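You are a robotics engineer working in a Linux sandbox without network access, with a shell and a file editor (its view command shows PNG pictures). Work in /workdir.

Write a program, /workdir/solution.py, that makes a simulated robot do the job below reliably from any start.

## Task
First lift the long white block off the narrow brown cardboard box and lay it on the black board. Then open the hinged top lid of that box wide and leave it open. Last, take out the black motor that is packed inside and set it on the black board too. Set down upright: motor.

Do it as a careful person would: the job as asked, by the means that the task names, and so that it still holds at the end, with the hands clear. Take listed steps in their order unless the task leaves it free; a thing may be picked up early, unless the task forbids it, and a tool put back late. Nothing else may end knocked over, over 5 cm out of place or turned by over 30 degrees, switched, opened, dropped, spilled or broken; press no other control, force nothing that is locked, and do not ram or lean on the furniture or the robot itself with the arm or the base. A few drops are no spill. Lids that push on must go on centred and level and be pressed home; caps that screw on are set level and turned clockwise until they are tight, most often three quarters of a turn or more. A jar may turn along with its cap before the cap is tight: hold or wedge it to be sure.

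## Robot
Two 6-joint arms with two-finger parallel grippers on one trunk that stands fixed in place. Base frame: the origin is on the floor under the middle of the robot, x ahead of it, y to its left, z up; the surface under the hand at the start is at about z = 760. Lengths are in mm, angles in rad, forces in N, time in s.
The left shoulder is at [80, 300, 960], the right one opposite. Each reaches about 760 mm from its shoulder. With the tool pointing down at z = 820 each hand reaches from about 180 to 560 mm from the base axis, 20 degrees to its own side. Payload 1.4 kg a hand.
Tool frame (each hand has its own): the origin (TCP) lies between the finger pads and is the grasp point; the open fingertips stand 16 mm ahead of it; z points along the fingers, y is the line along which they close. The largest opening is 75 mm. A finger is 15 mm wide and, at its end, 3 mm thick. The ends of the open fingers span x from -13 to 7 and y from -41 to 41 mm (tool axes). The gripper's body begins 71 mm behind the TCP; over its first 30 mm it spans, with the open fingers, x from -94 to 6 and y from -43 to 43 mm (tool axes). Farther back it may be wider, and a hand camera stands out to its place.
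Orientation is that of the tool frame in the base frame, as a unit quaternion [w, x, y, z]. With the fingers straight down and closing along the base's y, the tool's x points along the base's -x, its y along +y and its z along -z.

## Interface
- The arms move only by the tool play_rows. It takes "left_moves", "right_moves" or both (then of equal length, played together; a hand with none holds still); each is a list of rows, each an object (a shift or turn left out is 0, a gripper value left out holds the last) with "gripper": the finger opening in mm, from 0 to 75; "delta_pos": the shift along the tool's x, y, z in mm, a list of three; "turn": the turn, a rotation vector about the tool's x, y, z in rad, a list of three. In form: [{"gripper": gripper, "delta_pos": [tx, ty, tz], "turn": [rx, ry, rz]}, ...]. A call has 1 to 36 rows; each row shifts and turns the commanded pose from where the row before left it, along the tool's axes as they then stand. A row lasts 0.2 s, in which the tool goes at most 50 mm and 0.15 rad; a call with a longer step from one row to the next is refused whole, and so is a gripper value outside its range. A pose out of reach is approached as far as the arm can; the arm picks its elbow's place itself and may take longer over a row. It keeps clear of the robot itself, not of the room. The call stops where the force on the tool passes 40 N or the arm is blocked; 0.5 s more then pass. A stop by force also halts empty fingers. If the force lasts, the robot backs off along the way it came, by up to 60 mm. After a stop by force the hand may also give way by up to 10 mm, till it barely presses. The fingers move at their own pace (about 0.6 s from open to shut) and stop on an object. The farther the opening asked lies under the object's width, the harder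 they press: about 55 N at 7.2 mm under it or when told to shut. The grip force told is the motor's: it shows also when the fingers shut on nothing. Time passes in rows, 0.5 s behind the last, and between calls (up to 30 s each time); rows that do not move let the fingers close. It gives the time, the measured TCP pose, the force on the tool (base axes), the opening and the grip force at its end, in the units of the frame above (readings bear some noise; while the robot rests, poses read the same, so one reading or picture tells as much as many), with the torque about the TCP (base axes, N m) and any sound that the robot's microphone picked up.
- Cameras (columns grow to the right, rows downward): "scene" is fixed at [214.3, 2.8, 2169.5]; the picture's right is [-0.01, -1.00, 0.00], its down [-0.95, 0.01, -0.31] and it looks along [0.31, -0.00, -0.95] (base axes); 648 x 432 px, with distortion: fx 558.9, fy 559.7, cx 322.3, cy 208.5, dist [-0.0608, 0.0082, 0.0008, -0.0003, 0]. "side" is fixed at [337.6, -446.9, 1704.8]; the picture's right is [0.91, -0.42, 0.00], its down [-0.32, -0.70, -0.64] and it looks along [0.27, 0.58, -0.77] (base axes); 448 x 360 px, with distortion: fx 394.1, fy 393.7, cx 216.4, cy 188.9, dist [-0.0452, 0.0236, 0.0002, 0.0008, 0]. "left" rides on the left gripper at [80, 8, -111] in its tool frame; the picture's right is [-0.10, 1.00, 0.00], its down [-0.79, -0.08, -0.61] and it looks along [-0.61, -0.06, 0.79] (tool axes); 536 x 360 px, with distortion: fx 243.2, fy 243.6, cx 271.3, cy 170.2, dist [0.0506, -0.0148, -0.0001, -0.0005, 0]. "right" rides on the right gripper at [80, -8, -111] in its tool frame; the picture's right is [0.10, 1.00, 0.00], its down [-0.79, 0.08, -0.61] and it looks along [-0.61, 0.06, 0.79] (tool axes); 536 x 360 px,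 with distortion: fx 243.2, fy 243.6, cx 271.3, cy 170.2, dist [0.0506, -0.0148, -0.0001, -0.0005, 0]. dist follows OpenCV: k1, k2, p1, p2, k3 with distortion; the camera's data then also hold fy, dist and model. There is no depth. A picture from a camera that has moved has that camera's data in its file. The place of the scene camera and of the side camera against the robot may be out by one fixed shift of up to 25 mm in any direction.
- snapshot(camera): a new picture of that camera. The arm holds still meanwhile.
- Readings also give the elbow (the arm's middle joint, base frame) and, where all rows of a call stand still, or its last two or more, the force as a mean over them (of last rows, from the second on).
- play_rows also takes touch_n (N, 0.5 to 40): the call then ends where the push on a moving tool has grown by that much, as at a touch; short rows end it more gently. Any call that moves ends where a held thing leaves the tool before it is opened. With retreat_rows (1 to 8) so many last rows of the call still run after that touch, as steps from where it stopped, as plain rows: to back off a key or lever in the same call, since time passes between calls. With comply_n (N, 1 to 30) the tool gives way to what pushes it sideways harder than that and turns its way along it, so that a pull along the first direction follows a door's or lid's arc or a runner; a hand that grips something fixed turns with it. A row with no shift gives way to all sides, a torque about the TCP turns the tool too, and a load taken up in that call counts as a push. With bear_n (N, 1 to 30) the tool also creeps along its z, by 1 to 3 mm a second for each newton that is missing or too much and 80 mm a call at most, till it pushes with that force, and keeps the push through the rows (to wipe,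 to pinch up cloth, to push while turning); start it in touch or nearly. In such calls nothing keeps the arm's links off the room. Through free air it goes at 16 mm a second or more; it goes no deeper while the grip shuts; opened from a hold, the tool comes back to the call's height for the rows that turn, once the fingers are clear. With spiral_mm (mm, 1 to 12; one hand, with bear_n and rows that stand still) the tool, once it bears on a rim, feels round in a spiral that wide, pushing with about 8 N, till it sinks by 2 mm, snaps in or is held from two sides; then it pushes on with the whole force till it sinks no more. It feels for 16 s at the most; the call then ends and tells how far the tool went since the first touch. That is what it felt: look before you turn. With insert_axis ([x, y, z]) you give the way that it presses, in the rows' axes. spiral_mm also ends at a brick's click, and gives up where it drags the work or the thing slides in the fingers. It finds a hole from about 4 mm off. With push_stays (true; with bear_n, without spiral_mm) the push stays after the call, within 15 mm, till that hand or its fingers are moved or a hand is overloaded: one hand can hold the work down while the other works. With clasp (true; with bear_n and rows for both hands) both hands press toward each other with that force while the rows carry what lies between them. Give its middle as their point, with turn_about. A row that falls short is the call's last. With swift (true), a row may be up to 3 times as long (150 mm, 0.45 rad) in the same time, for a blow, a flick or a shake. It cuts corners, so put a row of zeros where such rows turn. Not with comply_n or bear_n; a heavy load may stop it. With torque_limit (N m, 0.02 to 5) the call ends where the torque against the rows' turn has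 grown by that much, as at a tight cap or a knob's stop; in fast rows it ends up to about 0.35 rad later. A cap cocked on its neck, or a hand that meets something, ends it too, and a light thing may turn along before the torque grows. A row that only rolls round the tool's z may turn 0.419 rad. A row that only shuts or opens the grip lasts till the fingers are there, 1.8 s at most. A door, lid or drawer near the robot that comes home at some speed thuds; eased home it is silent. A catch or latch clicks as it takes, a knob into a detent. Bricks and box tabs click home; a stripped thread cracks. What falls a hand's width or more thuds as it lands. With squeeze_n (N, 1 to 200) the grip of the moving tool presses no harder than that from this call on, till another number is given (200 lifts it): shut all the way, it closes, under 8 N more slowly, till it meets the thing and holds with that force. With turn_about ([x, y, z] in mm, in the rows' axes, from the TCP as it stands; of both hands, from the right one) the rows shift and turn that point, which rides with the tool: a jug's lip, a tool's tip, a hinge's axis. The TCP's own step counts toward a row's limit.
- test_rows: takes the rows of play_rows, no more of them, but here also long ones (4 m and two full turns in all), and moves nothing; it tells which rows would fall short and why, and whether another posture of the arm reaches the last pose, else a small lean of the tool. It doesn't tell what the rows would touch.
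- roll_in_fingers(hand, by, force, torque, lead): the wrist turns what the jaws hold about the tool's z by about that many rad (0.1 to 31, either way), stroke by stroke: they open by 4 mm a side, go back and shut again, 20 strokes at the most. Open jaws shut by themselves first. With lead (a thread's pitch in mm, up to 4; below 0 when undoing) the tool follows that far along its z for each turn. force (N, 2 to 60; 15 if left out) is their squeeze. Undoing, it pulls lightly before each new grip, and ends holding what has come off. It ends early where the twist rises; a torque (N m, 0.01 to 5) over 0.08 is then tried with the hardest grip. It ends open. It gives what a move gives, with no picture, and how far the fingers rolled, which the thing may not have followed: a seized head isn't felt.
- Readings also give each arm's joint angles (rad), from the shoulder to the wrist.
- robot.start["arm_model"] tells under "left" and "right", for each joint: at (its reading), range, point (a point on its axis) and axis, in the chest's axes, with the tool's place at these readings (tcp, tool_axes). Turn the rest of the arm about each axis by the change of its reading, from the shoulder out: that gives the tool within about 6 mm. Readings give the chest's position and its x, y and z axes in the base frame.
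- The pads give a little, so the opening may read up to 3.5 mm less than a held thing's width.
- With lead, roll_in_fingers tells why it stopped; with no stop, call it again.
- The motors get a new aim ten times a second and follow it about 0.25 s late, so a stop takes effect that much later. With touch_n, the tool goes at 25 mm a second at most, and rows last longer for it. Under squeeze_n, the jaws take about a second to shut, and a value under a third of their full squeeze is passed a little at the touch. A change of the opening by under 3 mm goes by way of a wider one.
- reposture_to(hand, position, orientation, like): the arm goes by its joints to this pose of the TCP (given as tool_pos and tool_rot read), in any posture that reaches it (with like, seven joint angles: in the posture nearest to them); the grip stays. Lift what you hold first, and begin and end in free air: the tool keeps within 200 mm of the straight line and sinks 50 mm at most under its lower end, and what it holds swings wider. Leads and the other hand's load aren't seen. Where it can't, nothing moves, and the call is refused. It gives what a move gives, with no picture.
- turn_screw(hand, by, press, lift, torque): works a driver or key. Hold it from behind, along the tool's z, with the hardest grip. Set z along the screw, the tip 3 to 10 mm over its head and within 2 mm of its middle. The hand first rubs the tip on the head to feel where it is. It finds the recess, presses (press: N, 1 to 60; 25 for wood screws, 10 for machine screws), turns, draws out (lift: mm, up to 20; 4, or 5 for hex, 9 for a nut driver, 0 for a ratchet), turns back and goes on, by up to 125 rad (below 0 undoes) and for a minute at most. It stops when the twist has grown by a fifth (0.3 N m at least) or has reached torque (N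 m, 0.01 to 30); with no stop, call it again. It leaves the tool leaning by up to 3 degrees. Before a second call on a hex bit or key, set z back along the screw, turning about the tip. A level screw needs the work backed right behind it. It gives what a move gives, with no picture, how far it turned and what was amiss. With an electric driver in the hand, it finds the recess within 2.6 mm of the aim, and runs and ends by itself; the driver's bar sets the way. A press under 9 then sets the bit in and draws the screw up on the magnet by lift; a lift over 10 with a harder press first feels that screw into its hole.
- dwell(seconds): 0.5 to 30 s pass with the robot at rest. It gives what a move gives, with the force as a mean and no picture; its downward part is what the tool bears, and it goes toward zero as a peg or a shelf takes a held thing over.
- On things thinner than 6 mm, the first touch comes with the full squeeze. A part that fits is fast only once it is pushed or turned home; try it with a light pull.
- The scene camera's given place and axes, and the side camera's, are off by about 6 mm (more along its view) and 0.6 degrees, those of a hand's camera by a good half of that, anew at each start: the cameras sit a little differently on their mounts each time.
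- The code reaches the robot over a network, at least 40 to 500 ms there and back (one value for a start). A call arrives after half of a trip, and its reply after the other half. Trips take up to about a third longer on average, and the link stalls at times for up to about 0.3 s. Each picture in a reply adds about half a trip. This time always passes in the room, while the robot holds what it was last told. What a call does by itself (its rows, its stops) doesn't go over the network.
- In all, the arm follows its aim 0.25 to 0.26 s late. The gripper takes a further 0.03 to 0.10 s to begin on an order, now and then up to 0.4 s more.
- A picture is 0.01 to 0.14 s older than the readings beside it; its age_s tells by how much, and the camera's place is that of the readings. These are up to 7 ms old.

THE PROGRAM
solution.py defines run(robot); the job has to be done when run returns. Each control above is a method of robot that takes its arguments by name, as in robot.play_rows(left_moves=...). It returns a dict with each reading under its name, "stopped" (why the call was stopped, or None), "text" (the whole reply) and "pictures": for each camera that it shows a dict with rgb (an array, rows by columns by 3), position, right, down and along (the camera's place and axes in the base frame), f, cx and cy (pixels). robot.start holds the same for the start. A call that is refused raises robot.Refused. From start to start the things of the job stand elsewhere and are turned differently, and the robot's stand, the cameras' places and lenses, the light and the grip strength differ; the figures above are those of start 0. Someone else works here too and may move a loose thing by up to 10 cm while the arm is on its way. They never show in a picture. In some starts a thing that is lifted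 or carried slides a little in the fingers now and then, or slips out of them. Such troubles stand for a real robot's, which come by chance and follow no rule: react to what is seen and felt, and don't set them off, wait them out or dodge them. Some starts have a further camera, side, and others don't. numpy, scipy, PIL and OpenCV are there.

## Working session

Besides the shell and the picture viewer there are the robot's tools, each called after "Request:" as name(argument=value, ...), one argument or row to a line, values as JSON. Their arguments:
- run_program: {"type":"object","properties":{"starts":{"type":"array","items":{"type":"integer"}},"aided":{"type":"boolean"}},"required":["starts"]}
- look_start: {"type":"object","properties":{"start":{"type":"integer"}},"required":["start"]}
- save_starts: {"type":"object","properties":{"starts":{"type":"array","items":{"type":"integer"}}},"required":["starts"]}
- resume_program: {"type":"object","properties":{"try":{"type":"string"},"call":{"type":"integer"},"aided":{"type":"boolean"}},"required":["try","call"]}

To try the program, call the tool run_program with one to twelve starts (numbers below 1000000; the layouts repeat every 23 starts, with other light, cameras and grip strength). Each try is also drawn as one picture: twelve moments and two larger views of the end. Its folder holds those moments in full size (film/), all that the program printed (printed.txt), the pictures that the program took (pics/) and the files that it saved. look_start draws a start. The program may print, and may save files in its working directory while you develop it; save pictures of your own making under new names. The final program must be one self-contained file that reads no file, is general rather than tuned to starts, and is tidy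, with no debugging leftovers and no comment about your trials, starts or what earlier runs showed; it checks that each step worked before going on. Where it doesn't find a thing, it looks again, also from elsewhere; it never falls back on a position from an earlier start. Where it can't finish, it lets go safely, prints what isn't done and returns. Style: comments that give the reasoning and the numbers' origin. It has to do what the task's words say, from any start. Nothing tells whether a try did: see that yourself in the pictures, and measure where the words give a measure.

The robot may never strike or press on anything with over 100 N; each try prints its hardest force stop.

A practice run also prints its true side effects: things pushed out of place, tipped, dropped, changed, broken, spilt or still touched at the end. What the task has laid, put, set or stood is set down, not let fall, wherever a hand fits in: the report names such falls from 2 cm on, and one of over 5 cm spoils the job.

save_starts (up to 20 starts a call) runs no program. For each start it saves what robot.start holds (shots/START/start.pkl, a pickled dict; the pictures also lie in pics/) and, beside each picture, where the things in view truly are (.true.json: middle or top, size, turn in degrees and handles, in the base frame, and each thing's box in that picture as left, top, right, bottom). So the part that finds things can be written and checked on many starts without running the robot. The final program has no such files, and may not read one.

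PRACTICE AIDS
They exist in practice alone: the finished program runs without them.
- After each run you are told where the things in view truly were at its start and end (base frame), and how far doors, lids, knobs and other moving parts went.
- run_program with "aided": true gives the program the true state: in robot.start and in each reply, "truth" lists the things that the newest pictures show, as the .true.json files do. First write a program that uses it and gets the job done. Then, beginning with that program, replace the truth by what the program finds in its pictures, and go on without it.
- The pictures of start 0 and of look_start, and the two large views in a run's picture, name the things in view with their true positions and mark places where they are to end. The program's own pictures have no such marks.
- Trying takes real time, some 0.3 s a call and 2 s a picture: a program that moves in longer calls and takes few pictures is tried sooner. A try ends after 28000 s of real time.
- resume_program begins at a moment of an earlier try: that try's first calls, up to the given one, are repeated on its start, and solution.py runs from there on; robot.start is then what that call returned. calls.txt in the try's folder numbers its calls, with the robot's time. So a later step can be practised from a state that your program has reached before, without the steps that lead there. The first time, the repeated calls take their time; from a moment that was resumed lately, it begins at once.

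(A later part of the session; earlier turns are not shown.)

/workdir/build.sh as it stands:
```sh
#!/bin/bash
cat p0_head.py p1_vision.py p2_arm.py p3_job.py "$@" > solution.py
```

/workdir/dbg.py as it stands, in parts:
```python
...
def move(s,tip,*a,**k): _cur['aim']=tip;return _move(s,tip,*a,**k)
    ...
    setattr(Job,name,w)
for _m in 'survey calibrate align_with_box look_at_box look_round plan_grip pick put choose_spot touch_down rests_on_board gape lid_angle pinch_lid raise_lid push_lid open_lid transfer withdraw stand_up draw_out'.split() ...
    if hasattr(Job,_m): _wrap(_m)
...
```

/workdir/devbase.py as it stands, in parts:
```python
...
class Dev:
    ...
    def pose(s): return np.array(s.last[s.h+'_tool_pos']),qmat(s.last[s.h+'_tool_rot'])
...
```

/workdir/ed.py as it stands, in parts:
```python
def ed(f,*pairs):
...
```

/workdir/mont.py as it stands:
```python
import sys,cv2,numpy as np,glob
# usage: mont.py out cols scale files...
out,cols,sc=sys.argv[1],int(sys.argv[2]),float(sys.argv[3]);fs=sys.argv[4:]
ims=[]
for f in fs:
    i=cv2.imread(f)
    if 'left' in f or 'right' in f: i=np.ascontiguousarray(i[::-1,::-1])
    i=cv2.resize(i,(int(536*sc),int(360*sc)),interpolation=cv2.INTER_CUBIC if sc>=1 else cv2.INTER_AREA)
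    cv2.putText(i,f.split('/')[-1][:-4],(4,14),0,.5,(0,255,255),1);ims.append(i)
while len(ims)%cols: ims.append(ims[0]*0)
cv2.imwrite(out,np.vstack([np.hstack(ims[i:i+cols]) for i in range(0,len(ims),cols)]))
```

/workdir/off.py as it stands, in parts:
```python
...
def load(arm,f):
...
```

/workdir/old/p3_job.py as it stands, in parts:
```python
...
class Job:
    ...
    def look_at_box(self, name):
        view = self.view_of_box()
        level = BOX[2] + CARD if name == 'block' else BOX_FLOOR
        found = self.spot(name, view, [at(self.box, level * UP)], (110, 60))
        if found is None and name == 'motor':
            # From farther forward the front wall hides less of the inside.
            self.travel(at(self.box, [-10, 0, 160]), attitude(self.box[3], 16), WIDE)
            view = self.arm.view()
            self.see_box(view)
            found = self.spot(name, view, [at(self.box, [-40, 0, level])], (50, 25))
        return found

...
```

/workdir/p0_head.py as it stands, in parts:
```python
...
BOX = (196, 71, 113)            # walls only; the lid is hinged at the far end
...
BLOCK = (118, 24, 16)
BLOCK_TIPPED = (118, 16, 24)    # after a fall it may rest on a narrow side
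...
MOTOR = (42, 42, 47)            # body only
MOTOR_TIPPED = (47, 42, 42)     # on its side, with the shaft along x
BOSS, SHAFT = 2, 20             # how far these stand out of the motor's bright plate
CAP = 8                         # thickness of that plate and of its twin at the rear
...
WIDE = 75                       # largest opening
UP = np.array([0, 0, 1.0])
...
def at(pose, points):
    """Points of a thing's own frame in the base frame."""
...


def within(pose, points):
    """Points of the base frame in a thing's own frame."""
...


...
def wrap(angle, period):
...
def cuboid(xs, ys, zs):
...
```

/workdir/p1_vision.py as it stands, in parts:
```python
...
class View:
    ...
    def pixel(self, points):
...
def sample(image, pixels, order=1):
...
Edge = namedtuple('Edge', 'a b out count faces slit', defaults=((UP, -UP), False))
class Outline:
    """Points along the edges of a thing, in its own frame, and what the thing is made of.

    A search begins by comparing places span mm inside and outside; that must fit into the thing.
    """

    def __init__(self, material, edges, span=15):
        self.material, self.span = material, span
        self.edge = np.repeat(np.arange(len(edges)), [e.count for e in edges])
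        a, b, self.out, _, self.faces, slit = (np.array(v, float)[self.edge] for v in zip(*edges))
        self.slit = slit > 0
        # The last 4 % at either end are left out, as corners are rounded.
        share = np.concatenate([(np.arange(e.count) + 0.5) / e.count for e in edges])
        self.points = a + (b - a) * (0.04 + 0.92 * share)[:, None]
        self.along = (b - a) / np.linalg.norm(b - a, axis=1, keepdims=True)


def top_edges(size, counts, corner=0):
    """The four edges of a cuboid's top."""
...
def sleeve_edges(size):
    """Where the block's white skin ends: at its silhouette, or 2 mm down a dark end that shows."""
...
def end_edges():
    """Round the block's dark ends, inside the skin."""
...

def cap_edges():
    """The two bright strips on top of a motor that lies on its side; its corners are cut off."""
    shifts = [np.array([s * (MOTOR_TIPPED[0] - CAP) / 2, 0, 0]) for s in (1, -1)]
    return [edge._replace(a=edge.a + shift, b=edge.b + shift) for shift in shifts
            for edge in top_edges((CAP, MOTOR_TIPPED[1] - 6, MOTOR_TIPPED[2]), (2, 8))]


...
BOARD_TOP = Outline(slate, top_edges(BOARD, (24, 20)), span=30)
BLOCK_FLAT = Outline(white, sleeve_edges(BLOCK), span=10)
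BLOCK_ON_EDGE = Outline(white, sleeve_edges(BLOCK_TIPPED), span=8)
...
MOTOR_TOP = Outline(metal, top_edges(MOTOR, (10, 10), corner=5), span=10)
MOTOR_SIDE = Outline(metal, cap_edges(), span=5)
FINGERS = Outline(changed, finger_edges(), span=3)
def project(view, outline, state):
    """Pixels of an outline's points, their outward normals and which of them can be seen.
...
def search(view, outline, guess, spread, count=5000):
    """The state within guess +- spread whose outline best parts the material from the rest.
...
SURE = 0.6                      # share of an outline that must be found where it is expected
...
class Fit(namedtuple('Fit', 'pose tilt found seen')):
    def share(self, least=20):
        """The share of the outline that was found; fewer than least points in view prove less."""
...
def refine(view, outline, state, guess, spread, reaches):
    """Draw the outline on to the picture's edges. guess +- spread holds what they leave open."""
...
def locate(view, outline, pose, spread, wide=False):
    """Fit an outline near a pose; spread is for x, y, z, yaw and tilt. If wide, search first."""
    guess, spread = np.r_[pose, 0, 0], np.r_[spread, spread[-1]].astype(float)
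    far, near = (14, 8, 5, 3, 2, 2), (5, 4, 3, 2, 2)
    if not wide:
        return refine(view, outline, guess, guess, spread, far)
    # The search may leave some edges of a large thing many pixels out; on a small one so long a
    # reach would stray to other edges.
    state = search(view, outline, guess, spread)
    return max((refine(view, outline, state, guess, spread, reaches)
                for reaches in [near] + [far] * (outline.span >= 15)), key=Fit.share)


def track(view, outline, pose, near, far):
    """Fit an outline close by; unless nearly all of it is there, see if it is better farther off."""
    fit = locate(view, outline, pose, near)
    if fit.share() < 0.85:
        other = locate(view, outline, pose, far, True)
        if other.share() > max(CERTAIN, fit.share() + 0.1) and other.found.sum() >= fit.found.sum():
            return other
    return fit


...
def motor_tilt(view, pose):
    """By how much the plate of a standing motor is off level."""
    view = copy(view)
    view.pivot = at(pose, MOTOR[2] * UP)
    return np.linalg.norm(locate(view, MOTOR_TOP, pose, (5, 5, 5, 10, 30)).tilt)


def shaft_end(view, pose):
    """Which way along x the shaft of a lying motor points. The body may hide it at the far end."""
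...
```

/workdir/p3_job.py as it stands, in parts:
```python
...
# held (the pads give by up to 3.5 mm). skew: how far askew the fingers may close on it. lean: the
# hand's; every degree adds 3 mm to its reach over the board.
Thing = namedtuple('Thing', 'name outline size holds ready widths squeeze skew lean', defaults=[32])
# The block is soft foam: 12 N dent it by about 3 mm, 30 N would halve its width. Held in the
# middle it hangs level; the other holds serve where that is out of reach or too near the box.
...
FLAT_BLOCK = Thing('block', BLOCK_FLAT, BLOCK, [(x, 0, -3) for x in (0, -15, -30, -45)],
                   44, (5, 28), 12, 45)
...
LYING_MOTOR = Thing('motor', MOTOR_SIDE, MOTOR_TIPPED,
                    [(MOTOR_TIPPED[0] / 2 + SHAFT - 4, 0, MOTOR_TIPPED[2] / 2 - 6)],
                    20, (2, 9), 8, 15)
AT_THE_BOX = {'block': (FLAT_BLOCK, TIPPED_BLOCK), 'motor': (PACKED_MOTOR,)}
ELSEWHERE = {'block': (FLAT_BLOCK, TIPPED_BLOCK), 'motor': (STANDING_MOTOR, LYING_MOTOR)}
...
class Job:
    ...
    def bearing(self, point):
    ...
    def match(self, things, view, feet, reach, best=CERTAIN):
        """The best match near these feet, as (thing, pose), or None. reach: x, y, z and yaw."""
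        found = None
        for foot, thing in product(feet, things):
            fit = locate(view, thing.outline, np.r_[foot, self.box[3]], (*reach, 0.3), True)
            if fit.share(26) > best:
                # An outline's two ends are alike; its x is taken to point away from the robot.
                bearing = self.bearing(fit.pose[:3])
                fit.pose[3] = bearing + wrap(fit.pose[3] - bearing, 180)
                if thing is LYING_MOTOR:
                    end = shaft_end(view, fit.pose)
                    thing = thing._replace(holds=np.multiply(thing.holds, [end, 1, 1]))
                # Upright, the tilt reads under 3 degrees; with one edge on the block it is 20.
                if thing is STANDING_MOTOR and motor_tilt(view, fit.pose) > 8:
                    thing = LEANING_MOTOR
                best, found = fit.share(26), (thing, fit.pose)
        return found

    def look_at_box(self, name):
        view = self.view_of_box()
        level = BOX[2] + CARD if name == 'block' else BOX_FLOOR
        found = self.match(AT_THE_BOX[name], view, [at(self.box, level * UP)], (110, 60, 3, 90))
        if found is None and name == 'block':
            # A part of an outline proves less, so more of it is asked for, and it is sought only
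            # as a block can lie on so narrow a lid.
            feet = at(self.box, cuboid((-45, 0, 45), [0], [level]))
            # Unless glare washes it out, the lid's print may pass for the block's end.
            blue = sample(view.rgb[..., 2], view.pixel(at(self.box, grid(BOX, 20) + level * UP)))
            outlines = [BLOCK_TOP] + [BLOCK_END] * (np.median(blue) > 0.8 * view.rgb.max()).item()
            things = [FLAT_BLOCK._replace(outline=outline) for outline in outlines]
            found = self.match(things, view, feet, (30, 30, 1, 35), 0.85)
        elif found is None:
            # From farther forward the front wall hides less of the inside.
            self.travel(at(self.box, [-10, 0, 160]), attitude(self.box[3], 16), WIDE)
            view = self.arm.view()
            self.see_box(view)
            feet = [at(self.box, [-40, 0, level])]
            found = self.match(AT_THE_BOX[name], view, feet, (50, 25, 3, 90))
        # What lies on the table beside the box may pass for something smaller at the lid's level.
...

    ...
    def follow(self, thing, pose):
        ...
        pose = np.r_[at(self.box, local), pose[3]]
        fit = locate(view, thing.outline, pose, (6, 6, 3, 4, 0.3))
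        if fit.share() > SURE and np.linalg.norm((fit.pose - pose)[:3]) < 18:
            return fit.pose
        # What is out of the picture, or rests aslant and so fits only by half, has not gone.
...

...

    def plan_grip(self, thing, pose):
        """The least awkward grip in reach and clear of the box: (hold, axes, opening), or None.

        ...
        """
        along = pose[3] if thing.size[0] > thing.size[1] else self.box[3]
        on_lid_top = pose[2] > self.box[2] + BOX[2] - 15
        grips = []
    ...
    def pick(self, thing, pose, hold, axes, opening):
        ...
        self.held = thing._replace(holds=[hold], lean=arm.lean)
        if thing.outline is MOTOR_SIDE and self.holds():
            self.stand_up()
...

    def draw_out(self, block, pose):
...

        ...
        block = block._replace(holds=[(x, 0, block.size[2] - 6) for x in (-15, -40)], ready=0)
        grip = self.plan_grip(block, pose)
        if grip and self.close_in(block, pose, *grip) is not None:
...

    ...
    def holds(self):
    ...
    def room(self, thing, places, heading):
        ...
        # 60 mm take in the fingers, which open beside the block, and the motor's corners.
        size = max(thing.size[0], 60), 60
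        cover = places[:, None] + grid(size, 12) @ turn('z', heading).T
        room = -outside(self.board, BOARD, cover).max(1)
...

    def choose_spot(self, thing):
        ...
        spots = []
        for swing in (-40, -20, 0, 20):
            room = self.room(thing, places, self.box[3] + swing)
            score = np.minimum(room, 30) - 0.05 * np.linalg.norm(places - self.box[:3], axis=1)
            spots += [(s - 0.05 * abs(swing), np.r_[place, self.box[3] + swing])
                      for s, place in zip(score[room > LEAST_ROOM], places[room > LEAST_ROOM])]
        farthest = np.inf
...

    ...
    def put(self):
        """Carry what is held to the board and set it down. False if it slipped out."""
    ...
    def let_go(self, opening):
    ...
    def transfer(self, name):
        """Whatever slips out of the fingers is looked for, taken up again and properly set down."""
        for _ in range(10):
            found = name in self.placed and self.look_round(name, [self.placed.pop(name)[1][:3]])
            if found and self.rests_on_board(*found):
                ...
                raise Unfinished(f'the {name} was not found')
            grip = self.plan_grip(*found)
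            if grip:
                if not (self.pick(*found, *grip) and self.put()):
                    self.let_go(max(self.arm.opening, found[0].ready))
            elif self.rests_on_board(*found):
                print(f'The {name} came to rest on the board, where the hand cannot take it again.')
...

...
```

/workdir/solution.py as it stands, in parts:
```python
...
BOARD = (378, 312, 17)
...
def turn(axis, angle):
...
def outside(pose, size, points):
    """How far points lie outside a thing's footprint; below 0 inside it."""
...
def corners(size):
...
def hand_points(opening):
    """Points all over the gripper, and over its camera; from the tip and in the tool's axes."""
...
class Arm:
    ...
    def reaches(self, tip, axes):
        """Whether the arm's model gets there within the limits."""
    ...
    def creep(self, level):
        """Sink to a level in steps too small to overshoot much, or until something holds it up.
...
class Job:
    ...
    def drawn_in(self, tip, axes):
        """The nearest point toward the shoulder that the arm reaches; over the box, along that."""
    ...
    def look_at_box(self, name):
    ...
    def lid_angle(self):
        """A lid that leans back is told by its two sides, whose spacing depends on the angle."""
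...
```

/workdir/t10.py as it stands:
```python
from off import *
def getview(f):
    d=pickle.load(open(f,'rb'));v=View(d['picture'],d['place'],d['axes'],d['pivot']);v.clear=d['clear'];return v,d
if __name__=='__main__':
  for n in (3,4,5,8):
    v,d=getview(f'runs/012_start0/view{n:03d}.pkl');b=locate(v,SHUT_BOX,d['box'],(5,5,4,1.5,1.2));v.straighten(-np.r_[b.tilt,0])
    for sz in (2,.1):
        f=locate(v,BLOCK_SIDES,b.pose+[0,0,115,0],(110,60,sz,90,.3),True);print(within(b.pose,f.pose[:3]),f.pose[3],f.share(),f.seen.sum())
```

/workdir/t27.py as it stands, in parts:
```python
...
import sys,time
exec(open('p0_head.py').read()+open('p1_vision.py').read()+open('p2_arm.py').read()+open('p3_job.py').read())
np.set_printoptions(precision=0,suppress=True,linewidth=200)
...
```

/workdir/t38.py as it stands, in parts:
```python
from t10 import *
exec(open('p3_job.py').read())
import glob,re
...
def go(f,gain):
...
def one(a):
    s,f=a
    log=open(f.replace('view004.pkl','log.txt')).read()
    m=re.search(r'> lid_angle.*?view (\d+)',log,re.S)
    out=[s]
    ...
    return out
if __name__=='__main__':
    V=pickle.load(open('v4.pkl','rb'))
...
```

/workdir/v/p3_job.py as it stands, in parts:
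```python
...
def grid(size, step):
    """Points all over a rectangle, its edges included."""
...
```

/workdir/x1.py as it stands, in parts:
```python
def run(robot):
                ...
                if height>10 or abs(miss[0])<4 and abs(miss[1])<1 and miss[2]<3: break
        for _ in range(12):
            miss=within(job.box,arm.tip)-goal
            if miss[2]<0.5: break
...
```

```bash
cd /workdir; awk '/> transfer motor/{f=1} f' runs/041_start90/log.txt | grep -v "fit \['\(OPEN\|BOARD\)" | grep -v " mv 1 " | sed -n 12,75p | cut -c1-130; d=runs/041_start1059; python3 mont.py v/a.png 3 0.9 $d/ov029_left.jpg $d/ov030_left.jpg $d/ov031_left.jpg
```

```text
   t118 mv 6 tip [579.7 163.3 843.3] aim [579.  162.1 841.4] lean 29 bend 58 F [ 2 -1  3] op 14.1  
  view 22 
     fit ['MOTOR_IN_BOX']  [584.5 161.7 765.4 -89.8] [-0.  -0.1] 0.97 40
   t120 mv 3 tip [581.9 162.  825.6] aim [580.5 161.7 824.9] lean 29 bend 59 F [1 0 2] op 14.1  
   t125 grip 1 tip [581.5 161.5 815.9] aim None lean 29 bend 61 F [1 0 1] op 4.4  
< pick True
> put
> choose_spot motor
< choose_spot [492.4 -54.9 781.   -0.2]
   t128 mv 12 tip [572.4 164.4 933.8] aim [581.5 161.9 950.9] lean 26 bend 36 F [-9  2 -6] op 4.4  
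   t129 mv 2 tip [578.  162.7 943.5] aim [581.5 161.9 950.9] lean 28 bend 33 F [-11   3  -8] op 4.4  
   t131 mv 5 tip [502.1  -0.1 955.8] aim [498.2  -0.9 950.9] lean 31 bend 31 F [-10   9  -9] op 4.4  
  view 23 
   t133 mv 6 tip [490.5 -51.1 857.9] aim [488.4 -54.9 861.4] lean 29 bend 36 F [-11  10  -5] op 4.4  
  view 24 
   t134 mv 2 tip [490.  -53.7 837. ] aim [488.4 -54.9 843.4] lean 29 bend 40 F [ 6 -4 -1] op 4.4  
> touch_down 780.9945111294804
< touch_down True
   t137 grip 1 tip [497.  -59.6 840.1] aim None lean 31 bend 40 F [ 5 -4 -1] op 30.5  
   t138 mv 3 tip [499.  -60.6 877.9] aim [497.  -59.6 875.1] lean 32 bend 34 F [ 5 -4 -1] op 30.5  
< put True
> look_round motor
   t140 mv 3 tip [480.7 -46.2 930.7] aim [480.4 -45.4 933. ] lean 31 bend 33 F [ 7 -5 -1] op 30.5  
   t141 mv 4 tip [430.4 -30.9 931.5] aim [429.3 -32.2 928.2] lean 24 bend 46 F [ 6 -5  2] op 75.0  
  view 25 
     fit ['MOTOR_TOP'] W [485.8 -54.9 782.7  89.5] [-0.1 -0. ] 0.78 40
     fit ['MOTOR_TOP']  [487.  -54.3 784.7 -88.1] [ 0.5 -9.2] 1.00 40
     fit ['MOTOR_SIDE'] W [490.  -53.1 785.5   0.8] [-0.  -0.2] 0.50 40
     fit ['MOTOR_TOP'] W [426.  -77.7 779.4  -8.5] [0. 0.] 0.35 40
     fit ['MOTOR_SIDE'] W [400.1 -81.  778.9  -5.4] [0. 0.] 0.32 28
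     fit ['MOTOR_TOP'] W [485.8 -54.9 782.7  89.5] [-0.1 -0. ] 0.78 40
     fit ['MOTOR_SIDE'] W [490.  -53.1 785.5   0.8] [-0.  -0.2] 0.50 40
     fit ['MOTOR_TOP'] W [573.   15.4 779.4  -8.4] [-0.  0.] 0.47 40
     fit ['MOTOR_SIDE'] W [588.6  51.4 779.6  81.1] [ 0. -0.] 0.25 40
< look_round [485.8 -54.9 782.7 -90.5] (42, 42, 67) 34
> rests_on_board motor
< rests_on_board False
> plan_grip motor
< plan_grip [ 0.  -4.  50.5] head -0 lean 32 roll 0 34.0
> pick motor 34.0
   t146 mv 4 tip [470.6 -48.5 942.1] aim [472.6 -47.1 933. ] lean 32 bend 36 F [-5  6 -3] op 33.8  
  view 26 
     fit ['MOTOR_TOP']  [487.4 -55.5 780.  -89.6] [-0. -0.] 0.75 40
   t149 mv 5 tip [485.7 -58.2 861.2] aim [483.4 -55.5 855. ] lean 33 bend 44 F [0 0 2] op 33.8  
  view 27 
     fit ['MOTOR_TOP']  [487.3 -48.4 779.7 -89.2] [0. 0.] 0.25 40
< pick False
   t150 grip 1 tip [485.3 -57.7 859.9] aim None lean 33 bend 44 F [ 0 -1  1] op 33.8  
   t151 mv 3 tip [485.8 -57.6 891.6] aim [485.3 -57.7 894.9] lean 32 bend 38 F [-5  6 -1] op 33.8  
> look_at_box motor
   t152 mv 2 tip [475.7 -47.8 915.7] aim [476.6 -49.9 933. ] lean 31 bend 34 F [ 0  1 -4] op 33.8  
   t154 mv 6 tip [ 468.9  161.7 1003.5] aim [469.6 162.3 997.5] lean 17 bend 41 F [-8  2 -5] op 74.7  
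  view 28 
     fit ['MOTOR_IN_BOX'] W [677.1 216.9 765.4  90.3] [0. 0.] 0.40 40
   t156 mv 3 tip [534.6 157.8 930.1] aim [536.5 158.3 922.7] lean 17 bend 29 F [-14   3  -5] op 74.7  
  view 29 
     fit ['MOTOR_IN_BOX'] W [542.2 161.4 763.4  -0.2] [0. 0.] 0.00 40
< look_at_box None
> look_round motor
   t158 mv 4 tip [473.7  50.4 918.8] aim [473.7  49.1 926.1] lean 21 bend 53 F [ 7 -3  2] op 74.7  
  view 30 
     fit ['MOTOR_TOP'] W [442.9 -60.2 778.2  -7.9] [-0. -0.] 0.40 40
     fit ['MOTOR_SIDE'] W [474.8 -71.9 776.7  -4. ] [0. 0.] 0.40 40
     fit ['MOTOR_TOP'] W [538.8 -92.9 780.6  91. ] [-0.1 -0.1] 1.00 40
```

View /workdir/v/a.png

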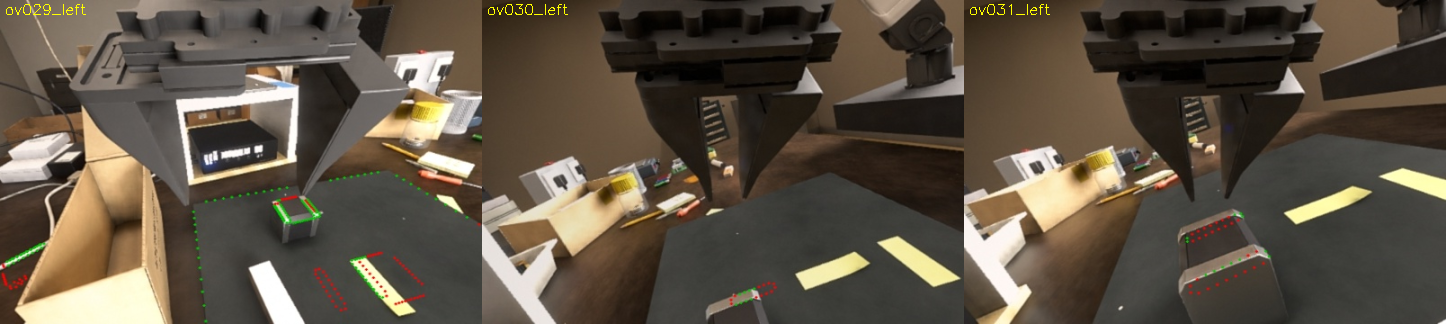

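```bash
cd /workdir; awk '/> transfer motor/{f=1} f' runs/041_start90/log.txt | grep -E "view|MOTOR_TOP'\] .*(0\.[5-9].|1\.00) [0-9]+$|MOTOR_TOP'\]  |^< (pick|put|rests|look_round|plan)" | sed -n 24,75p | cut -c1-100 | paste -s -d' ' | sed 's/  */ /g; s/view/\nview/g'; d=runs/041_start90; python3 mont.py v/a.png 3 0.9 $d/ov025_left.jpg $d/ov026_left.jpg $d/ov027_left.jpg $d/ov035_left.jpg $d/ov036_left.jpg $d/ov037_left.jpg
```

```text
 fit ['MOTOR_TOP'] W [538.8 -92.9 780.6 91. ] [-0.1 -0.1] 1.00 40 fit ['MOTOR_TOP'] [534.2 -91.2 783.6 -85.7] [ 1.1 -7.8] 1.00 40 fit ['MOTOR_TOP'] W [594.1 255.9 760.5 -60.4] [ 0. -0.] 0.50 12 < look_round [538.8 -92.9 780.6 -89. ] (42, 42, 67) 24 < plan_grip [-0.1 -4. 50.5] head -0 lean 44 roll -6 24.0 
view 31 fit ['MOTOR_TOP'] [537.9 -95.9 782. -89.2] [-0. 0.] 0.97 30 
view 32 fit ['MOTOR_TOP'] [525.9 -96.8 782.2 -88.8] [-0.1 0. ] 0.60 40 < pick True 
view 33 
view 34 < put True 
view 35 fit ['MOTOR_TOP'] W [601.7 -15.7 781.2 90.8] [-0.1 -0.1] 0.72 40 fit ['MOTOR_TOP'] [601.6 -14.1 785. -85.8] [ 2. -8.7] 0.97 40 fit ['MOTOR_TOP'] W [601.5 -15.6 781.3 -89.5] [-0.1 -0.1] 0.72 40 < look_round [601.7 -15.7 781.2 -89.2] (42, 42, 67) 34 < rests_on_board False < plan_grip [-0.1 -4. 50.5] head -0 lean 41 roll -6 34.0 
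view 36 fit ['MOTOR_TOP'] [602.7 -14.8 782.1 -88.7] [ 0. -0.] 0.72 40 
view 37 fit ['MOTOR_TOP'] [597.7 -15.5 782.1 -88.7] [-0. 0.] 0.70 40 
view 38 fit ['MOTOR_TOP'] [596.2 -17.7 782.7 -88.3] [-0. 0.1] 0.75 40 
view 39 fit ['MOTOR_TOP'] [595.6 -18.1 782.9 -88.5] [-0. 0.] 0.65 40 
view 40 fit ['MOTOR_TOP'] [596.3 -18.3 783.2 -88.8] [0. 0.] 0.68 40 < pick False 
view 41 
view 42 
view 43 fit ['MOTOR_TOP'] W [597. -15.5 781.3 91. ] [-0. -0.1] 0.75 40 fit ['MOTOR_TOP'] [597.3 -13.6 784.6 -85.1] [ 2.1 -8.5] 1.00 40 < look_round [597. -15.5 781.3 -89. ] (42, 42, 67) 34 < plan_grip [-0.1 -4. 50.5] head -0 lean 44 roll 0 34.0 
view 44 fit ['MOTOR_TOP'] [599.1 -17.5 781.4 -88.6] [-0. -0.] 0.68 40 
view 45 fit ['MOTOR_TOP'] [596.5 -18. 780.9 -89.3] [-0. 0.] 0.70 40 
view 46 fit ['MOTOR_TOP'] [591.3 -18.8 782. -86.9] [ 0. -0.1] 0.65 40 
view 47 fit ['MOTOR_TOP'] [591.4 -18.9 782.2 -86.4] [0. 0.] 0.65 40 
view 48 fit ['MOTOR_TOP'] [591.9 -18.3 783.1 -86.9] [0. 0.1] 0.70 40 
view 49 fit ['MOTOR_TOP'] [595.5 -17.7 782. -88.7] [0. 0.] 0.75 40 
view 50 fit ['MOTOR_TOP'] [597.1 -15.1 781.3 -88.8] [-0. 0.] 0.70 40
```

View /workdir/v/a.png

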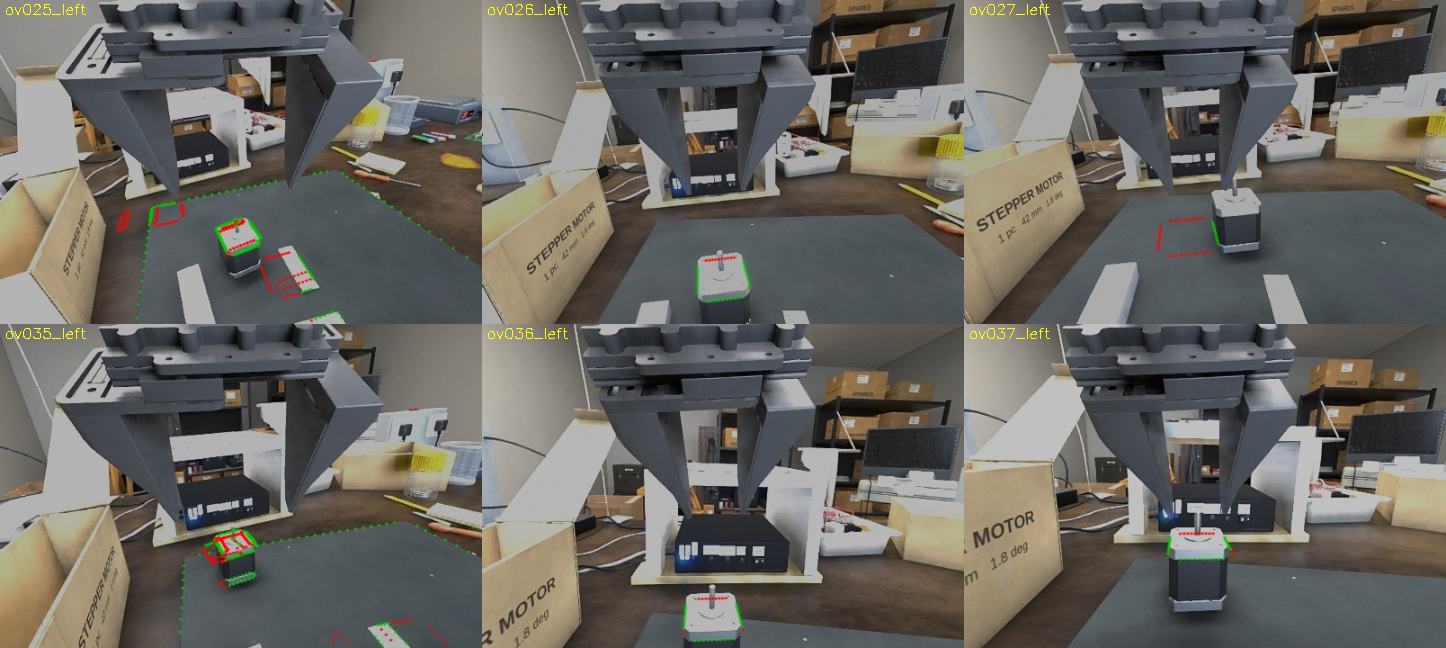

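```bash
cd /workdir; cat x8.py; grep -n "" runs/041_start1059/calls.txt | sed -n '108,122p' | cut -c1-150; cat > t42.py <<'E'
from t10 import *
PLATE = top_edges(MOTOR, (10, 10), corner=5)
CAPO = Outline(metal,[e._replace(faces=(e.out, UP)) for e in PLATE]+[Edge(e.a - CAP * UP, e.b - CAP * UP, -UP, e.count, (e.out, -UP)) for e in PLATE],span=10)
def tilt(view,o,pose):
    view = copy(view);view.pivot = at(pose, MOTOR[2] * UP);f=locate(view, o, pose, (5, 5, 5, 10, 30));return '%.1f/%.2f'%(np.linalg.norm(f.tilt),f.share())
for n,p in ((25,(486,-55,782,90)),(30,(539,-93,781,91)),(35,(601,-15,781,90)),(37,(598,-15,782,90))):
    v,d=getview(f'runs/041_start90/view{n:03d}.pkl')
    for o in (MOTOR_TOP,CAPO):
        f=locate(v,o,np.array(p,float),(40,40,3,90,.3),True);print(n,f.pose,'%.2f'%f.share(),f.seen.sum(),tilt(v,o,f.pose),end=' | ')
    print()
for n in (30,31):
    v,d=getview(f'runs/041_start1059/view{n:03d}.pkl')
    f=locate(v,MOTOR_SIDE,np.array([551.2,-47.8,782.4,-95.8]),(20,20,6,10,.3),True);print(n,f.pose,f.share(),f.seen.sum())
import glob,re
for d in sorted(glob.glob('runs/041*'))+sorted(glob.glob('runs/035*')):
    log=open(d+'/log.txt').read()
    m=re.search(r"> transfer motor.*?> look_round motor.*?view (\d+).*?< look_round \[(.*?)\] \(42",log,re.S)
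    if m:
        v,_=getview(d+'/view%03d.pkl'%int(m.group(1)));p=np.array(m.group(2).split(),float);print(d[-5:],end=' ')
        for o in (MOTOR_TOP,CAPO):
            f=locate(v,o,p,(40,40,3,90,.3),True);print((f.pose-p)[:3],'%.2f'%f.share(),tilt(v,o,f.pose),end=' | ')
        print()
E
python3 t42.py
```

```text
# experiment: lay the motor on its side instead of upright, then recover
_touch=Job.touch_down
def tilted(job,level):
    if job.held.name!='motor' or _cur.get('tipped'): return _touch(job,level)
    _cur['tipped']=1;arm=job.arm;s=job.robot.start
    h,axis,a=WAYS_DOWN[int(s['left_tool_pos'][0]*10+s['left_tool_pos'][1]*10)%6];print('lay down',h,axis,a)
    ax0=arm.axes;R=turn('z',h)@turn(axis,a);ax=R@ax0
    body=(corners(MOTOR)-[0,0,50])@R.T;hand=np.vstack(hand_points(30))@ax.T
    low=-min(body[:,2].min(),hand[:,2].min()-4);print(low)
    c=job.board[:3]*.35+arm.tip*.65;best=None
    for p in at(job.board,grid((BOARD[0]-130,BOARD[1]-130),15)):
        p=np.r_[p[:2],level+low+4]
        room=outside(job.placed['block'][1],BLOCK,p+body).min()
        if room>35 and (best is None or np.linalg.norm(p-arm.tip)<np.linalg.norm(best-arm.tip)) and arm.reaches(p,ax) and arm.reaches(p+50*UP,ax): best=p
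    print(best)
    p=best
    arm.move(arm.tip+50*UP,pace=10);arm.move(p+50*UP,ax,10);arm.move(p+15*UP,ax,10);arm.creep(p[2])
    arm.grip(30);arm.move(arm.tip+60*UP,pace=10);arm.move(job.drawn_in(arm.tip+30*UP,ax0),ax0)
    return False
Job.touch_down=tilted
WAYS_DOWN=((-30,'x',75),(0,'y',72),(0,'x',75),(-60,'x',75),(-40,'y',72),(0,'x',-75))
108:108 146.1 s snapshot
109:109 148.4 s play_rows
110:110 148.7 s snapshot
111:111 150.3 s play_rows
112:112 151.4 s play_rows
113:113 152.4 s play_rows
114:114 153.5 s play_rows
115:115 154.5 s play_rows
116:116 155.6 s play_rows
117:117 156.7 s play_rows
118:118 157.7 s play_rows
119:119 158.9 s play_rows
120:120 162.3 s play_rows
121:121 163.8 s play_rows
122:122 165.3 s play_rows
25 [485.  -54.6 783.8 179.3] 0.78 40 9.0/1.00 | 25 [494.9 -57.2 779.7 180.1] 0.97 40 2.7/1.00 | 
30 [537.8 -91.9 782.    1.1] 1.00 40 7.5/1.00 | 30 [ 542.4 -102.1  778.6  181.5] 0.75 40 8.2/1.00 | 
35 [600.1 -15.2 782.5   0.6] 0.72 40 8.7/0.97 | 35 [616.7 -18.6 778.  180.1] 1.00 40 2.2/0.97 | 
37 [610.  -15.2 782.8  91.1] 0.80 40 8.9/0.97 | 37 [612.1 -15.1 782.5   1.1] 0.97 40 0.7/0.97 | 
30 [563.3 -57.8 789.2 -99.2] 0.9 20
31 [558.1 -48.2 792.7 -98.9] 0.9 40
t1001 [-1.5  0.6  2. ] 1.00 2.3/1.00 | [13.9 -5.1 -7.9] 1.00 4.2/1.00 | 
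t1017 [-0.4  0.1  0.5] 1.00 1.4/1.00 | [10.6 -1.8 -4.6] 0.80 7.9/1.00 | 
t1018 [-0.4  0.2  0.6] 1.00 1.4/1.00 | [12.8 -4.3 -7.6] 0.80 6.7/1.00 | 
t1021 [-0.4  0.1  0.5] 0.97 1.0/1.00 | [11.5 -2.1 -5.1] 0.80 7.9/1.00 | 
t1047 [-0.5  0.1  0.5] 1.00 0.8/1.00 | [16.7 -3.  -5.1] 0.75 7.9/1.00 | 
t1063 [-0.6  0.2  0.8] 0.97 1.2/0.97 | [10.5 -1.3 -3.9] 0.82 7.9/0.97 | 
t1065 [-0.2  0.   0.2] 1.00 1.1/1.00 | [11.5 -2.5 -6.1] 0.75 7.3/1.00 | 
t1076 [-0.4  0.2  0.8] 1.00 5.0/1.00 | [ 7.7 -2.2 -5.8] 0.97 2.0/1.00 | 
t1088 [-0.3  0.1  0.6] 1.00 1.0/1.00 | [ 2.7 -1.2 -2.3] 1.00 8.5/1.00 | 
t1095 [-0.4  0.2  1. ] 1.00 0.8/1.00 | [ 6.7 -2.5 -4.4] 0.75 7.9/1.00 | 
art90 [-1.   0.4  1.3] 0.78 8.9/1.00 | [ 8.9 -2.2 -2.7] 0.97 2.7/1.00 | 
art73 [ 0.3 -0.1 -0.4] 0.97 1.3/0.97 | [10.7 -2.7 -4.9] 0.78 9.2/1.00 | 
art79 [-0.5  0.2  0.7] 0.97 1.9/1.00 | [12.1 -3.8 -6.2] 0.80 7.3/1.00 | 
art84 [-0.  -0.   0.1] 0.97 1.0/1.00 | [ 9.3 -1.4 -2.7] 0.80 9.0/1.00 | 
art85 [-0.   0.   0.1] 1.00 0.9/1.00 | [ 16.2  -2.9 -11.5] 1.00 3.3/1.00 | 
art86 [-0.3  0.   0.2] 0.75 9.5/1.00 | [12.9 -2.2 -3.2] 1.00 2.7/0.97 | 
art87 [-0.1  0.1  0.1] 1.00 1.7/1.00 | [ 6.6 -2.2 -5. ] 0.75 9.4/1.00 | 
art88 [ 5.7 -1.1 -8.9] 1.00 3.5/1.00 | [  6.9  -1.8 -11.1] 1.00 12.7/1.00 | 
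art89 [-0.3  0.1  0.4] 0.97 1.4/1.00 | [12.9 -3.6 -6.9] 0.80 7.4/1.00 | 
art91 [-0.1  0.1  0.2] 1.00 0.6/1.00 | [11.6 -2.1 -5.6] 0.80 8.3/1.00 | 
art92 [-0.1  0.   0.2] 1.00 0.4/1.00 | [ 7.1 -2.1 -5.5] 0.75 8.4/1.00 | 
art93 [-0.6  0.1  0.7] 0.97 1.2/1.00 | [ 9.7 -1.8 -3.4] 0.78 8.4/1.00 | 
```

```bash
cd /workdir; cat > e.py <<'E'
from ed import ed
ed('p1_vision.py',
("""    A search begins by comparing places span mm inside and outside; that must fit into the thing.
    \"\"\"

    def __init__(self, material, edges, span=15):
        self.material, self.span = material, span
""","""    A search begins by comparing places span mm inside and outside; that must fit into the thing.
    other is the outline that the thing shows in a less common light.
    \"\"\"

    def __init__(self, material, edges, span=15, other=None):
        self.material, self.span, self.other = material, span, other
"""),
("""def cap_edges():
""","""def plate_edges():
    \"\"\"The silhouette of a standing motor's plate, with the sides that face the camera.\"\"\"
    return [edge for a, b, out, count, *_ in PLATE for edge in (
        Edge(a, b, out, count, (out, UP)), Edge(a - CAP * UP, b - CAP * UP, -UP, count, (out, -UP)))]


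def cap_edges():
"""),
(("BLOCK_FLAT = Outline(white","MOTOR_SIDE = Outline"),
"""# A shaded side of the block may be as dull as what it lies on, and in glare the lid as white as
# the block.
BLOCK_TOP = Outline(white, top_edges(BLOCK, (17, 4)), span=10)
BLOCK_FLAT = Outline(white, sleeve_edges(BLOCK), span=10, other=BLOCK_TOP)
BLOCK_ON_EDGE = Outline(white, sleeve_edges(BLOCK_TIPPED), span=8)
BLOCK_END = Outline(foam, end_edges(), span=6)
# In the box the motor's plate differs from what is behind it by hue, outside it by brightness.
# There a lit side of it may be as bright as its top.
PLATE = top_edges(MOTOR, (10, 10), corner=5)
MOTOR_IN_BOX = Outline(white, PLATE, span=10)
MOTOR_TOP = Outline(metal, PLATE, span=10, other=Outline(metal, plate_edges(), span=10))
"""),
(("""    far, near = (14, 8, 5, 3, 2, 2), (5, 4, 3, 2, 2)
""","def track("),
"""    far, near = (14, 8, 5, 3, 2, 2), (5, 4, 3, 2, 2)
    # The search may leave some edges of a large thing many pixels out; on a small one so long a
    # reach would stray to other edges.
    state = search(view, outline, guess, spreads) if wide else guess
    tries = [near] * wide + [far] * (not wide or outline.span >= 15)
    fit = max((refine(view, outline, state, guess, spreads, reaches) for reaches in tries),
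              key=Fit.share)
    if outline.other and fit.share() < 0.9:
        other = locate(view, outline.other, pose, spread, wide)
        if other.share() > fit.share() + 0.1:
            return other
    return fit


"""),
("guess, spread = np.r_[pose, 0, 0], np.r_[spread, spread[-1]].astype(float)","guess, spreads = np.r_[pose, 0, 0], np.r_[spread, spread[-1]].astype(float)"),
("""    \"\"\"By how much the plate of a standing motor is off level.\"\"\"
""","""    \"\"\"By how much a standing motor's plate is off level; the wrong outline adds 9 degrees.\"\"\"
"""),
("""    return np.linalg.norm(locate(view, MOTOR_TOP, pose, (5, 5, 5, 10, 30)).tilt)
""","""    return min(np.linalg.norm(locate(view, outline, pose, (5, 5, 5, 10, 30)).tilt)
               for outline in (MOTOR_TOP, MOTOR_TOP.other))
"""))
ed('p3_job.py',
("""# hand's; every degree adds 3 mm to its reach over the board.
Thing = namedtuple('Thing', 'name outline size holds ready widths squeeze skew lean', defaults=[32])
""","""# hand's; every degree adds 3 mm to its reach over the board. swings: the headings, against the
# box's, at which the hand may set it down, the best first.
Thing = namedtuple('Thing', 'name outline size holds ready widths squeeze skew lean swings',
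                   defaults=[32, (0, -20, 20, -40)])
"""),
("""                    [(MOTOR_TIPPED[0] / 2 + SHAFT - 4, 0, MOTOR_TIPPED[2] / 2 - 6)],
                    20, (2, 9), 8, 15)
""","""                    [(4 - SHAFT - MOTOR_TIPPED[0] / 2, 0, MOTOR_TIPPED[2] / 2 - 6)],
                    20, (2, 9), 8, 15)
# To turn it for that, its body is taken above the shaft, which may then point any way.
MOTOR_BODY = Thing('motor', MOTOR_SIDE, (MOTOR[2] + 2 * SHAFT,) * 2 + (MOTOR[0],),
                   [(0, 0, MOTOR[0] / 2 + 7)], WIDE, (36, 52), 200, 0)
"""),
("""                if thing is LYING_MOTOR:
                    end = shaft_end(view, fit.pose)
                    thing = thing._replace(holds=np.multiply(thing.holds, [end, 1, 1]))
""","""                # Only a lying motor's x points away from its shaft instead.
                if thing is LYING_MOTOR and shaft_end(view, fit.pose) > 0:
                    fit.pose[3] += 180
"""),
(("""        if found is None and name == 'block':
""","""        elif found is None:
"""),"""        blue = sample(view.rgb[..., 2], view.pixel(at(self.box, grid(BOX, 20) + level * UP)))
        if found is None and name == 'block' and np.median(blue) > 0.8 * view.rgb.max():
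            # Glare leaves only the block's dark end. That proves less, so more of it is asked for,
            # and it is sought only as a block can lie on so narrow a lid.
            feet = at(self.box, cuboid((-45, 0, 45), [0], [level]))
            found = self.match([FLAT_BLOCK._replace(outline=BLOCK_END)], view, feet,
                               (30, 30, 1, 35), 0.85)
"""),
("""        elif found is None:
""","""        if found is None and name == 'motor':
"""),
("""        fit = locate(view, thing.outline, pose, (6, 6, 3, 4, 0.3))
        if fit.share() > SURE and np.linalg.norm((fit.pose - pose)[:3]) < 18:
""","""        # Turning the hand changes the readings' error by up to 20 mm.
        fit = track(view, thing.outline, pose, (6, 6, 3, 4, 0.3), (20, 20, 4, 10, 0.3))
        if fit.share() > SURE and np.linalg.norm((fit.pose - pose)[:3]) < 25:
"""),
("""    def plan_grip(self, thing, pose):
""","""    def ways_to_take(self, thing, pose):
        \"\"\"As which thing, and at which heading, the hand may take it; the best way first.\"\"\"
        if thing is not LYING_MOTOR:
            return [(thing, pose[3] if thing.name == 'block' else self.box[3])]
        # The pinch needs the shaft to point at the hand. Until it does, the motor is laid down
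        # turned as far as the wrist goes with ease, which is 45 degrees either way.
        easy = self.bearing(pose[:3]) / 2
        wanted = wrap(easy - pose[3], 360)
        ways = [(thing, pose[3])] if abs(wanted) < 35 else []
        firsts = easy + wrap(pose[3] - easy + np.array([0, 90]), 180)
        for first in sorted(firsts, key=lambda first: abs(first - easy + 15 * np.sign(wanted))):
            last = np.clip(first + wanted, easy - 45, easy + 45)
            swings = np.linspace(last, (first + last) / 2, 3) - self.box[3]
            ways.append((MOTOR_BODY._replace(swings=swings), first))
        return ways

    def plan_grip(self, thing, pose, along):
"""),
("""        along = pose[3] if thing.size[0] > thing.size[1] else self.box[3]
""",""),
("if thing.outline is MOTOR_SIDE and self.holds():","if thing is LYING_MOTOR and self.holds():"),
("grip = self.plan_grip(block, pose)","grip = self.plan_grip(block, pose, pose[3])"),
("        size = max(thing.size[0], 60), 60\n","        size = np.maximum(thing.size, 60)\n"),
("        for swing in (-40, -20, 0, 20):\n","        for swing in thing.swings:\n"),
("""            spots += [(s - 0.05 * abs(swing), np.r_[place, self.box[3] + swing])
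""","""            score -= 0.05 * abs(swing - thing.swings[0])
            spots += [(s, np.r_[place, self.box[3] + swing])
"""),
("        for _ in range(10):\n            found = name","        for _ in range(12):\n            found = name"),
("""            grip = self.plan_grip(*found)
            if grip:
                if not (self.pick(*found, *grip) and self.put()):
                    self.let_go(max(self.arm.opening, found[0].ready))
""","""            for thing, heading in self.ways_to_take(*found):
                grip = self.plan_grip(thing, found[1], heading)
                if grip:
                    break
            if grip:
                if not (self.pick(thing, found[1], *grip) and self.put()):
                    self.let_go(max(self.arm.opening, thing.ready))
"""))
E
cat ed.py; python3 e.py; sed -n '/^def locate/,/^def light/p' p1_vision.py; sed -n '/def look_at_box/,/def may_lie/p' p3_job.py
```

```text
def ed(f,*pairs):
    p=open(f).read()
    for a,b in pairs:
        if isinstance(a,tuple):
            i=p.index(a[0]);j=p.index(a[1],i);p=p[:i]+b+p[j:]
        else:
            assert p.count(a)==1,(p.count(a),a);p=p.replace(a,b)
    open(f,'w').write(p)
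def locate(view, outline, pose, spread, wide=False):
    """Fit an outline near a pose; spread is for x, y, z, yaw and tilt. If wide, search first."""
    guess, spreads = np.r_[pose, 0, 0], np.r_[spread, spread[-1]].astype(float)
    far, near = (14, 8, 5, 3, 2, 2), (5, 4, 3, 2, 2)
    # The search may leave some edges of a large thing many pixels out; on a small one so long a
    # reach would stray to other edges.
    state = search(view, outline, guess, spreads) if wide else guess
    tries = [near] * wide + [far] * (not wide or outline.span >= 15)
    fit = max((refine(view, outline, state, guess, spreads, reaches) for reaches in tries),
              key=Fit.share)
    if outline.other and fit.share() < 0.9:
        other = locate(view, outline.other, pose, spread, wide)
        if other.share() > fit.share() + 0.1:
            return other
    return fit


def track(view, outline, pose, near, far):
    """Fit an outline close by; unless nearly all of it is there, see if it is better farther off."""
    fit = locate(view, outline, pose, near)
    if fit.share() < 0.85:
        other = locate(view, outline, pose, far, True)
        if other.share() > max(CERTAIN, fit.share() + 0.1) and other.found.sum() >= fit.found.sum():
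            return other
    return fit


def light_patches(view, level, area):
    def look_at_box(self, name):
        view = self.view_of_box()
        level = BOX[2] + CARD if name == 'block' else BOX_FLOOR
        found = self.match(AT_THE_BOX[name], view, [at(self.box, level * UP)], (110, 60, 3, 90))
        blue = sample(view.rgb[..., 2], view.pixel(at(self.box, grid(BOX, 20) + level * UP)))
        if found is None and name == 'block' and np.median(blue) > 0.8 * view.rgb.max():
            # Glare leaves only the block's dark end. That proves less, so more of it is asked for,
            # and it is sought only as a block can lie on so narrow a lid.
            feet = at(self.box, cuboid((-45, 0, 45), [0], [level]))
            found = self.match([FLAT_BLOCK._replace(outline=BLOCK_END)], view, feet,
                               (30, 30, 1, 35), 0.85)
        if found is None and name == 'motor':
            # From farther forward the front wall hides less of the inside.
            self.travel(at(self.box, [-10, 0, 160]), attitude(self.box[3], 16), WIDE)
            view = self.arm.view()
            self.see_box(view)
            feet = [at(self.box, [-40, 0, level])]
            found = self.match(AT_THE_BOX[name], view, feet, (50, 25, 3, 90))
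        # What lies on the table beside the box may pass for something smaller at the lid's level.
        return found if found and outside(self.box, BOX, found[1][:3]) < 0 else None

    def may_lie_at(self, point):
```

```bash
cd /workdir; cat > t43.py <<'E'
from t38 import *
def one(a):
    s,f=a
    log=open(f.replace('view004.pkl','log.txt')).read()
    m=re.search(r'> lid_angle.*?view (\d+)',log,re.S);r=re.search(r'< look_at_box \[(.*?)\]',log)
    j,v,w=go(f,1);j.view_of_box=lambda:w;got=j.look_at_box('block');out=[]
    if got is None: out.append('MISS')
    elif r:
        e=got[1]-np.array(r.group(1).split(),float)
        if np.abs(e).max()>3 or got[0].size!=BLOCK: out.append(str(e)+str(got[0].size))
    if m:
        j,v,w=go(f.replace('004.pkl','%03d.pkl'%int(m.group(1))),1);j.view_of_box=lambda:w
        if j.look_at_box('block'): out.append('FALSE')
    return [s]+out if out else None
if __name__=='__main__':
    V=pickle.load(open('v4.pkl','rb'))
    with Pool(2) as p: print([r for r in p.map(one,sorted(V.items())) if r])
E
time python3 t43.py
cat > x8.py <<'E'

# experiment: lay the motor on its side instead of upright, then recover
_touch=Job.touch_down
def tilted(job,level):
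    if job.held.name!='motor' or _cur.get('tipped'): return _touch(job,level)
    _cur['tipped']=1;arm=job.arm;s=job.robot.start;k=int(s['left_tool_pos'][0]*10+s['left_tool_pos'][1]*10)
    for i in range(len(WAYS_DOWN)):
        h,axis,a=WAYS_DOWN[(k+i)%len(WAYS_DOWN)]
        ax0=arm.axes;R=turn('z',h)@turn(axis,a);ax=R@ax0
        body=(corners(MOTOR)-[0,0,50])@R.T;hand=np.vstack(hand_points(30))@ax.T
        low=-min(body[:,2].min(),hand[:,2].min()-4);best=None
        for p in at(job.board,grid((BOARD[0]-130,BOARD[1]-130),20)):
            p=np.r_[p[:2],level+low+4]
            room=outside(job.placed['block'][1],BLOCK,p+body).min()
            if room>35 and outside(job.box,BOX,p+hand).min()>15 and (best is None or np.linalg.norm(p-arm.tip)<np.linalg.norm(best-arm.tip)) and arm.reaches(p,ax) and arm.reaches(p+50*UP,ax): best=p
        if best is not None: break
    else: return _touch(job,level)
    p=best;print('lay down',h,axis,a,round(low),p)
    arm.move(arm.tip+50*UP,pace=10);arm.move(p+50*UP,ax,10);arm.move(p+15*UP,ax,10);arm.creep(p[2])
    arm.grip(30);arm.move(arm.tip+60*UP,pace=10);arm.move(job.drawn_in(arm.tip+30*UP,ax0),ax0)
    return False
Job.touch_down=tilted
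WAYS_DOWN=((-30,'x',75),(0,'y',72),(0,'x',75),(-60,'x',75),(-40,'y',72),(0,'x',-75),(-90,'x',75))
E
sed -i "s/ stand_up draw_out'/ stand_up draw_out'/" dbg.py; cat > x9.py <<'E'

# resume helper: state as in a given try
def run(robot):
    job=Job.__new__(Job)
E
rm x9.py; ./build.sh dbg.py x8.py; python3 -m pyflakes solution.py | head
```

```text
[[6, '[-0.1 -4.9 -1.1 -1.3](118, 24, 16)'], [50, '[ 1.9 15.8  0.4  3.6](118, 24, 16)'], [54, '[-4.9  0.7  2.6  0.5](118, 24, 16)'], [58, '[-2.9 -0.4 -8.5  0.1](118, 24, 16)'], [59, 'FALSE'], [72, '[ 2.4  4.6 -0.6  1.5](118, 24, 16)'], [73, '[-2.8 -3.6  1.7  0.3](118, 24, 16)'], [77, '[-6.3  1.7  3.8  0.7](118, 24, 16)']]
real	2m41.087s
user	4m45.902s
sys	0m2.502s
python3.13: No module named pyflakes
```

```bash
cd /workdir; cat > t44.py <<'E'
from t38 import *
V=pickle.load(open('v4.pkl','rb'));ims=[]
for s,n in ((59,None),(50,4),(90,4),(8,4)):
    f=V[s];log=open(f.replace('view004.pkl','log.txt')).read()
    n=n or int(re.search(r'> lid_angle.*?view (\d+)',log,re.S).group(1))
    j,v,w=go(f.replace('004.pkl','%03d.pkl'%n),1);j.view_of_box=lambda:w;r=j.look_at_box('block');o=r[0].outline
    print(s,o is BLOCK_END,r[1],within(j.box,r[1][:3]))
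    c=np.int32(v.pixel(at(j.box,115*UP)));im=cv2.resize(bgr(v)[c[1]-60:c[1]+60,c[0]-40:c[0]+40],None,fx=4,fy=4,interpolation=cv2.INTER_CUBIC)
    px,_,rim=project(w,o,np.r_[r[1],0,0])
    for q in px[rim]: cv2.circle(im,tuple(np.int32((q-c+[40.5,60.5])*4)),2,(0,0,255),-1)
    ims.append(im[::-1,::-1])
cv2.imwrite('v/a.png',np.hstack(ims))
E
python3 t44.py
```

```text
59 False [542.9 232.8 879.5   1.1] [-46.3  20.1 119.1]
50 False [589.8 190.5 881.2   7.8] [ -5.4 -19.7 114.2]
90 True [608.3 154.8 878.6   0.4] [ 20.5   0.5 115. ]
8 False [628.3 154.1 879.3  24.5] [ 38.2  -9.3 117.6]
```

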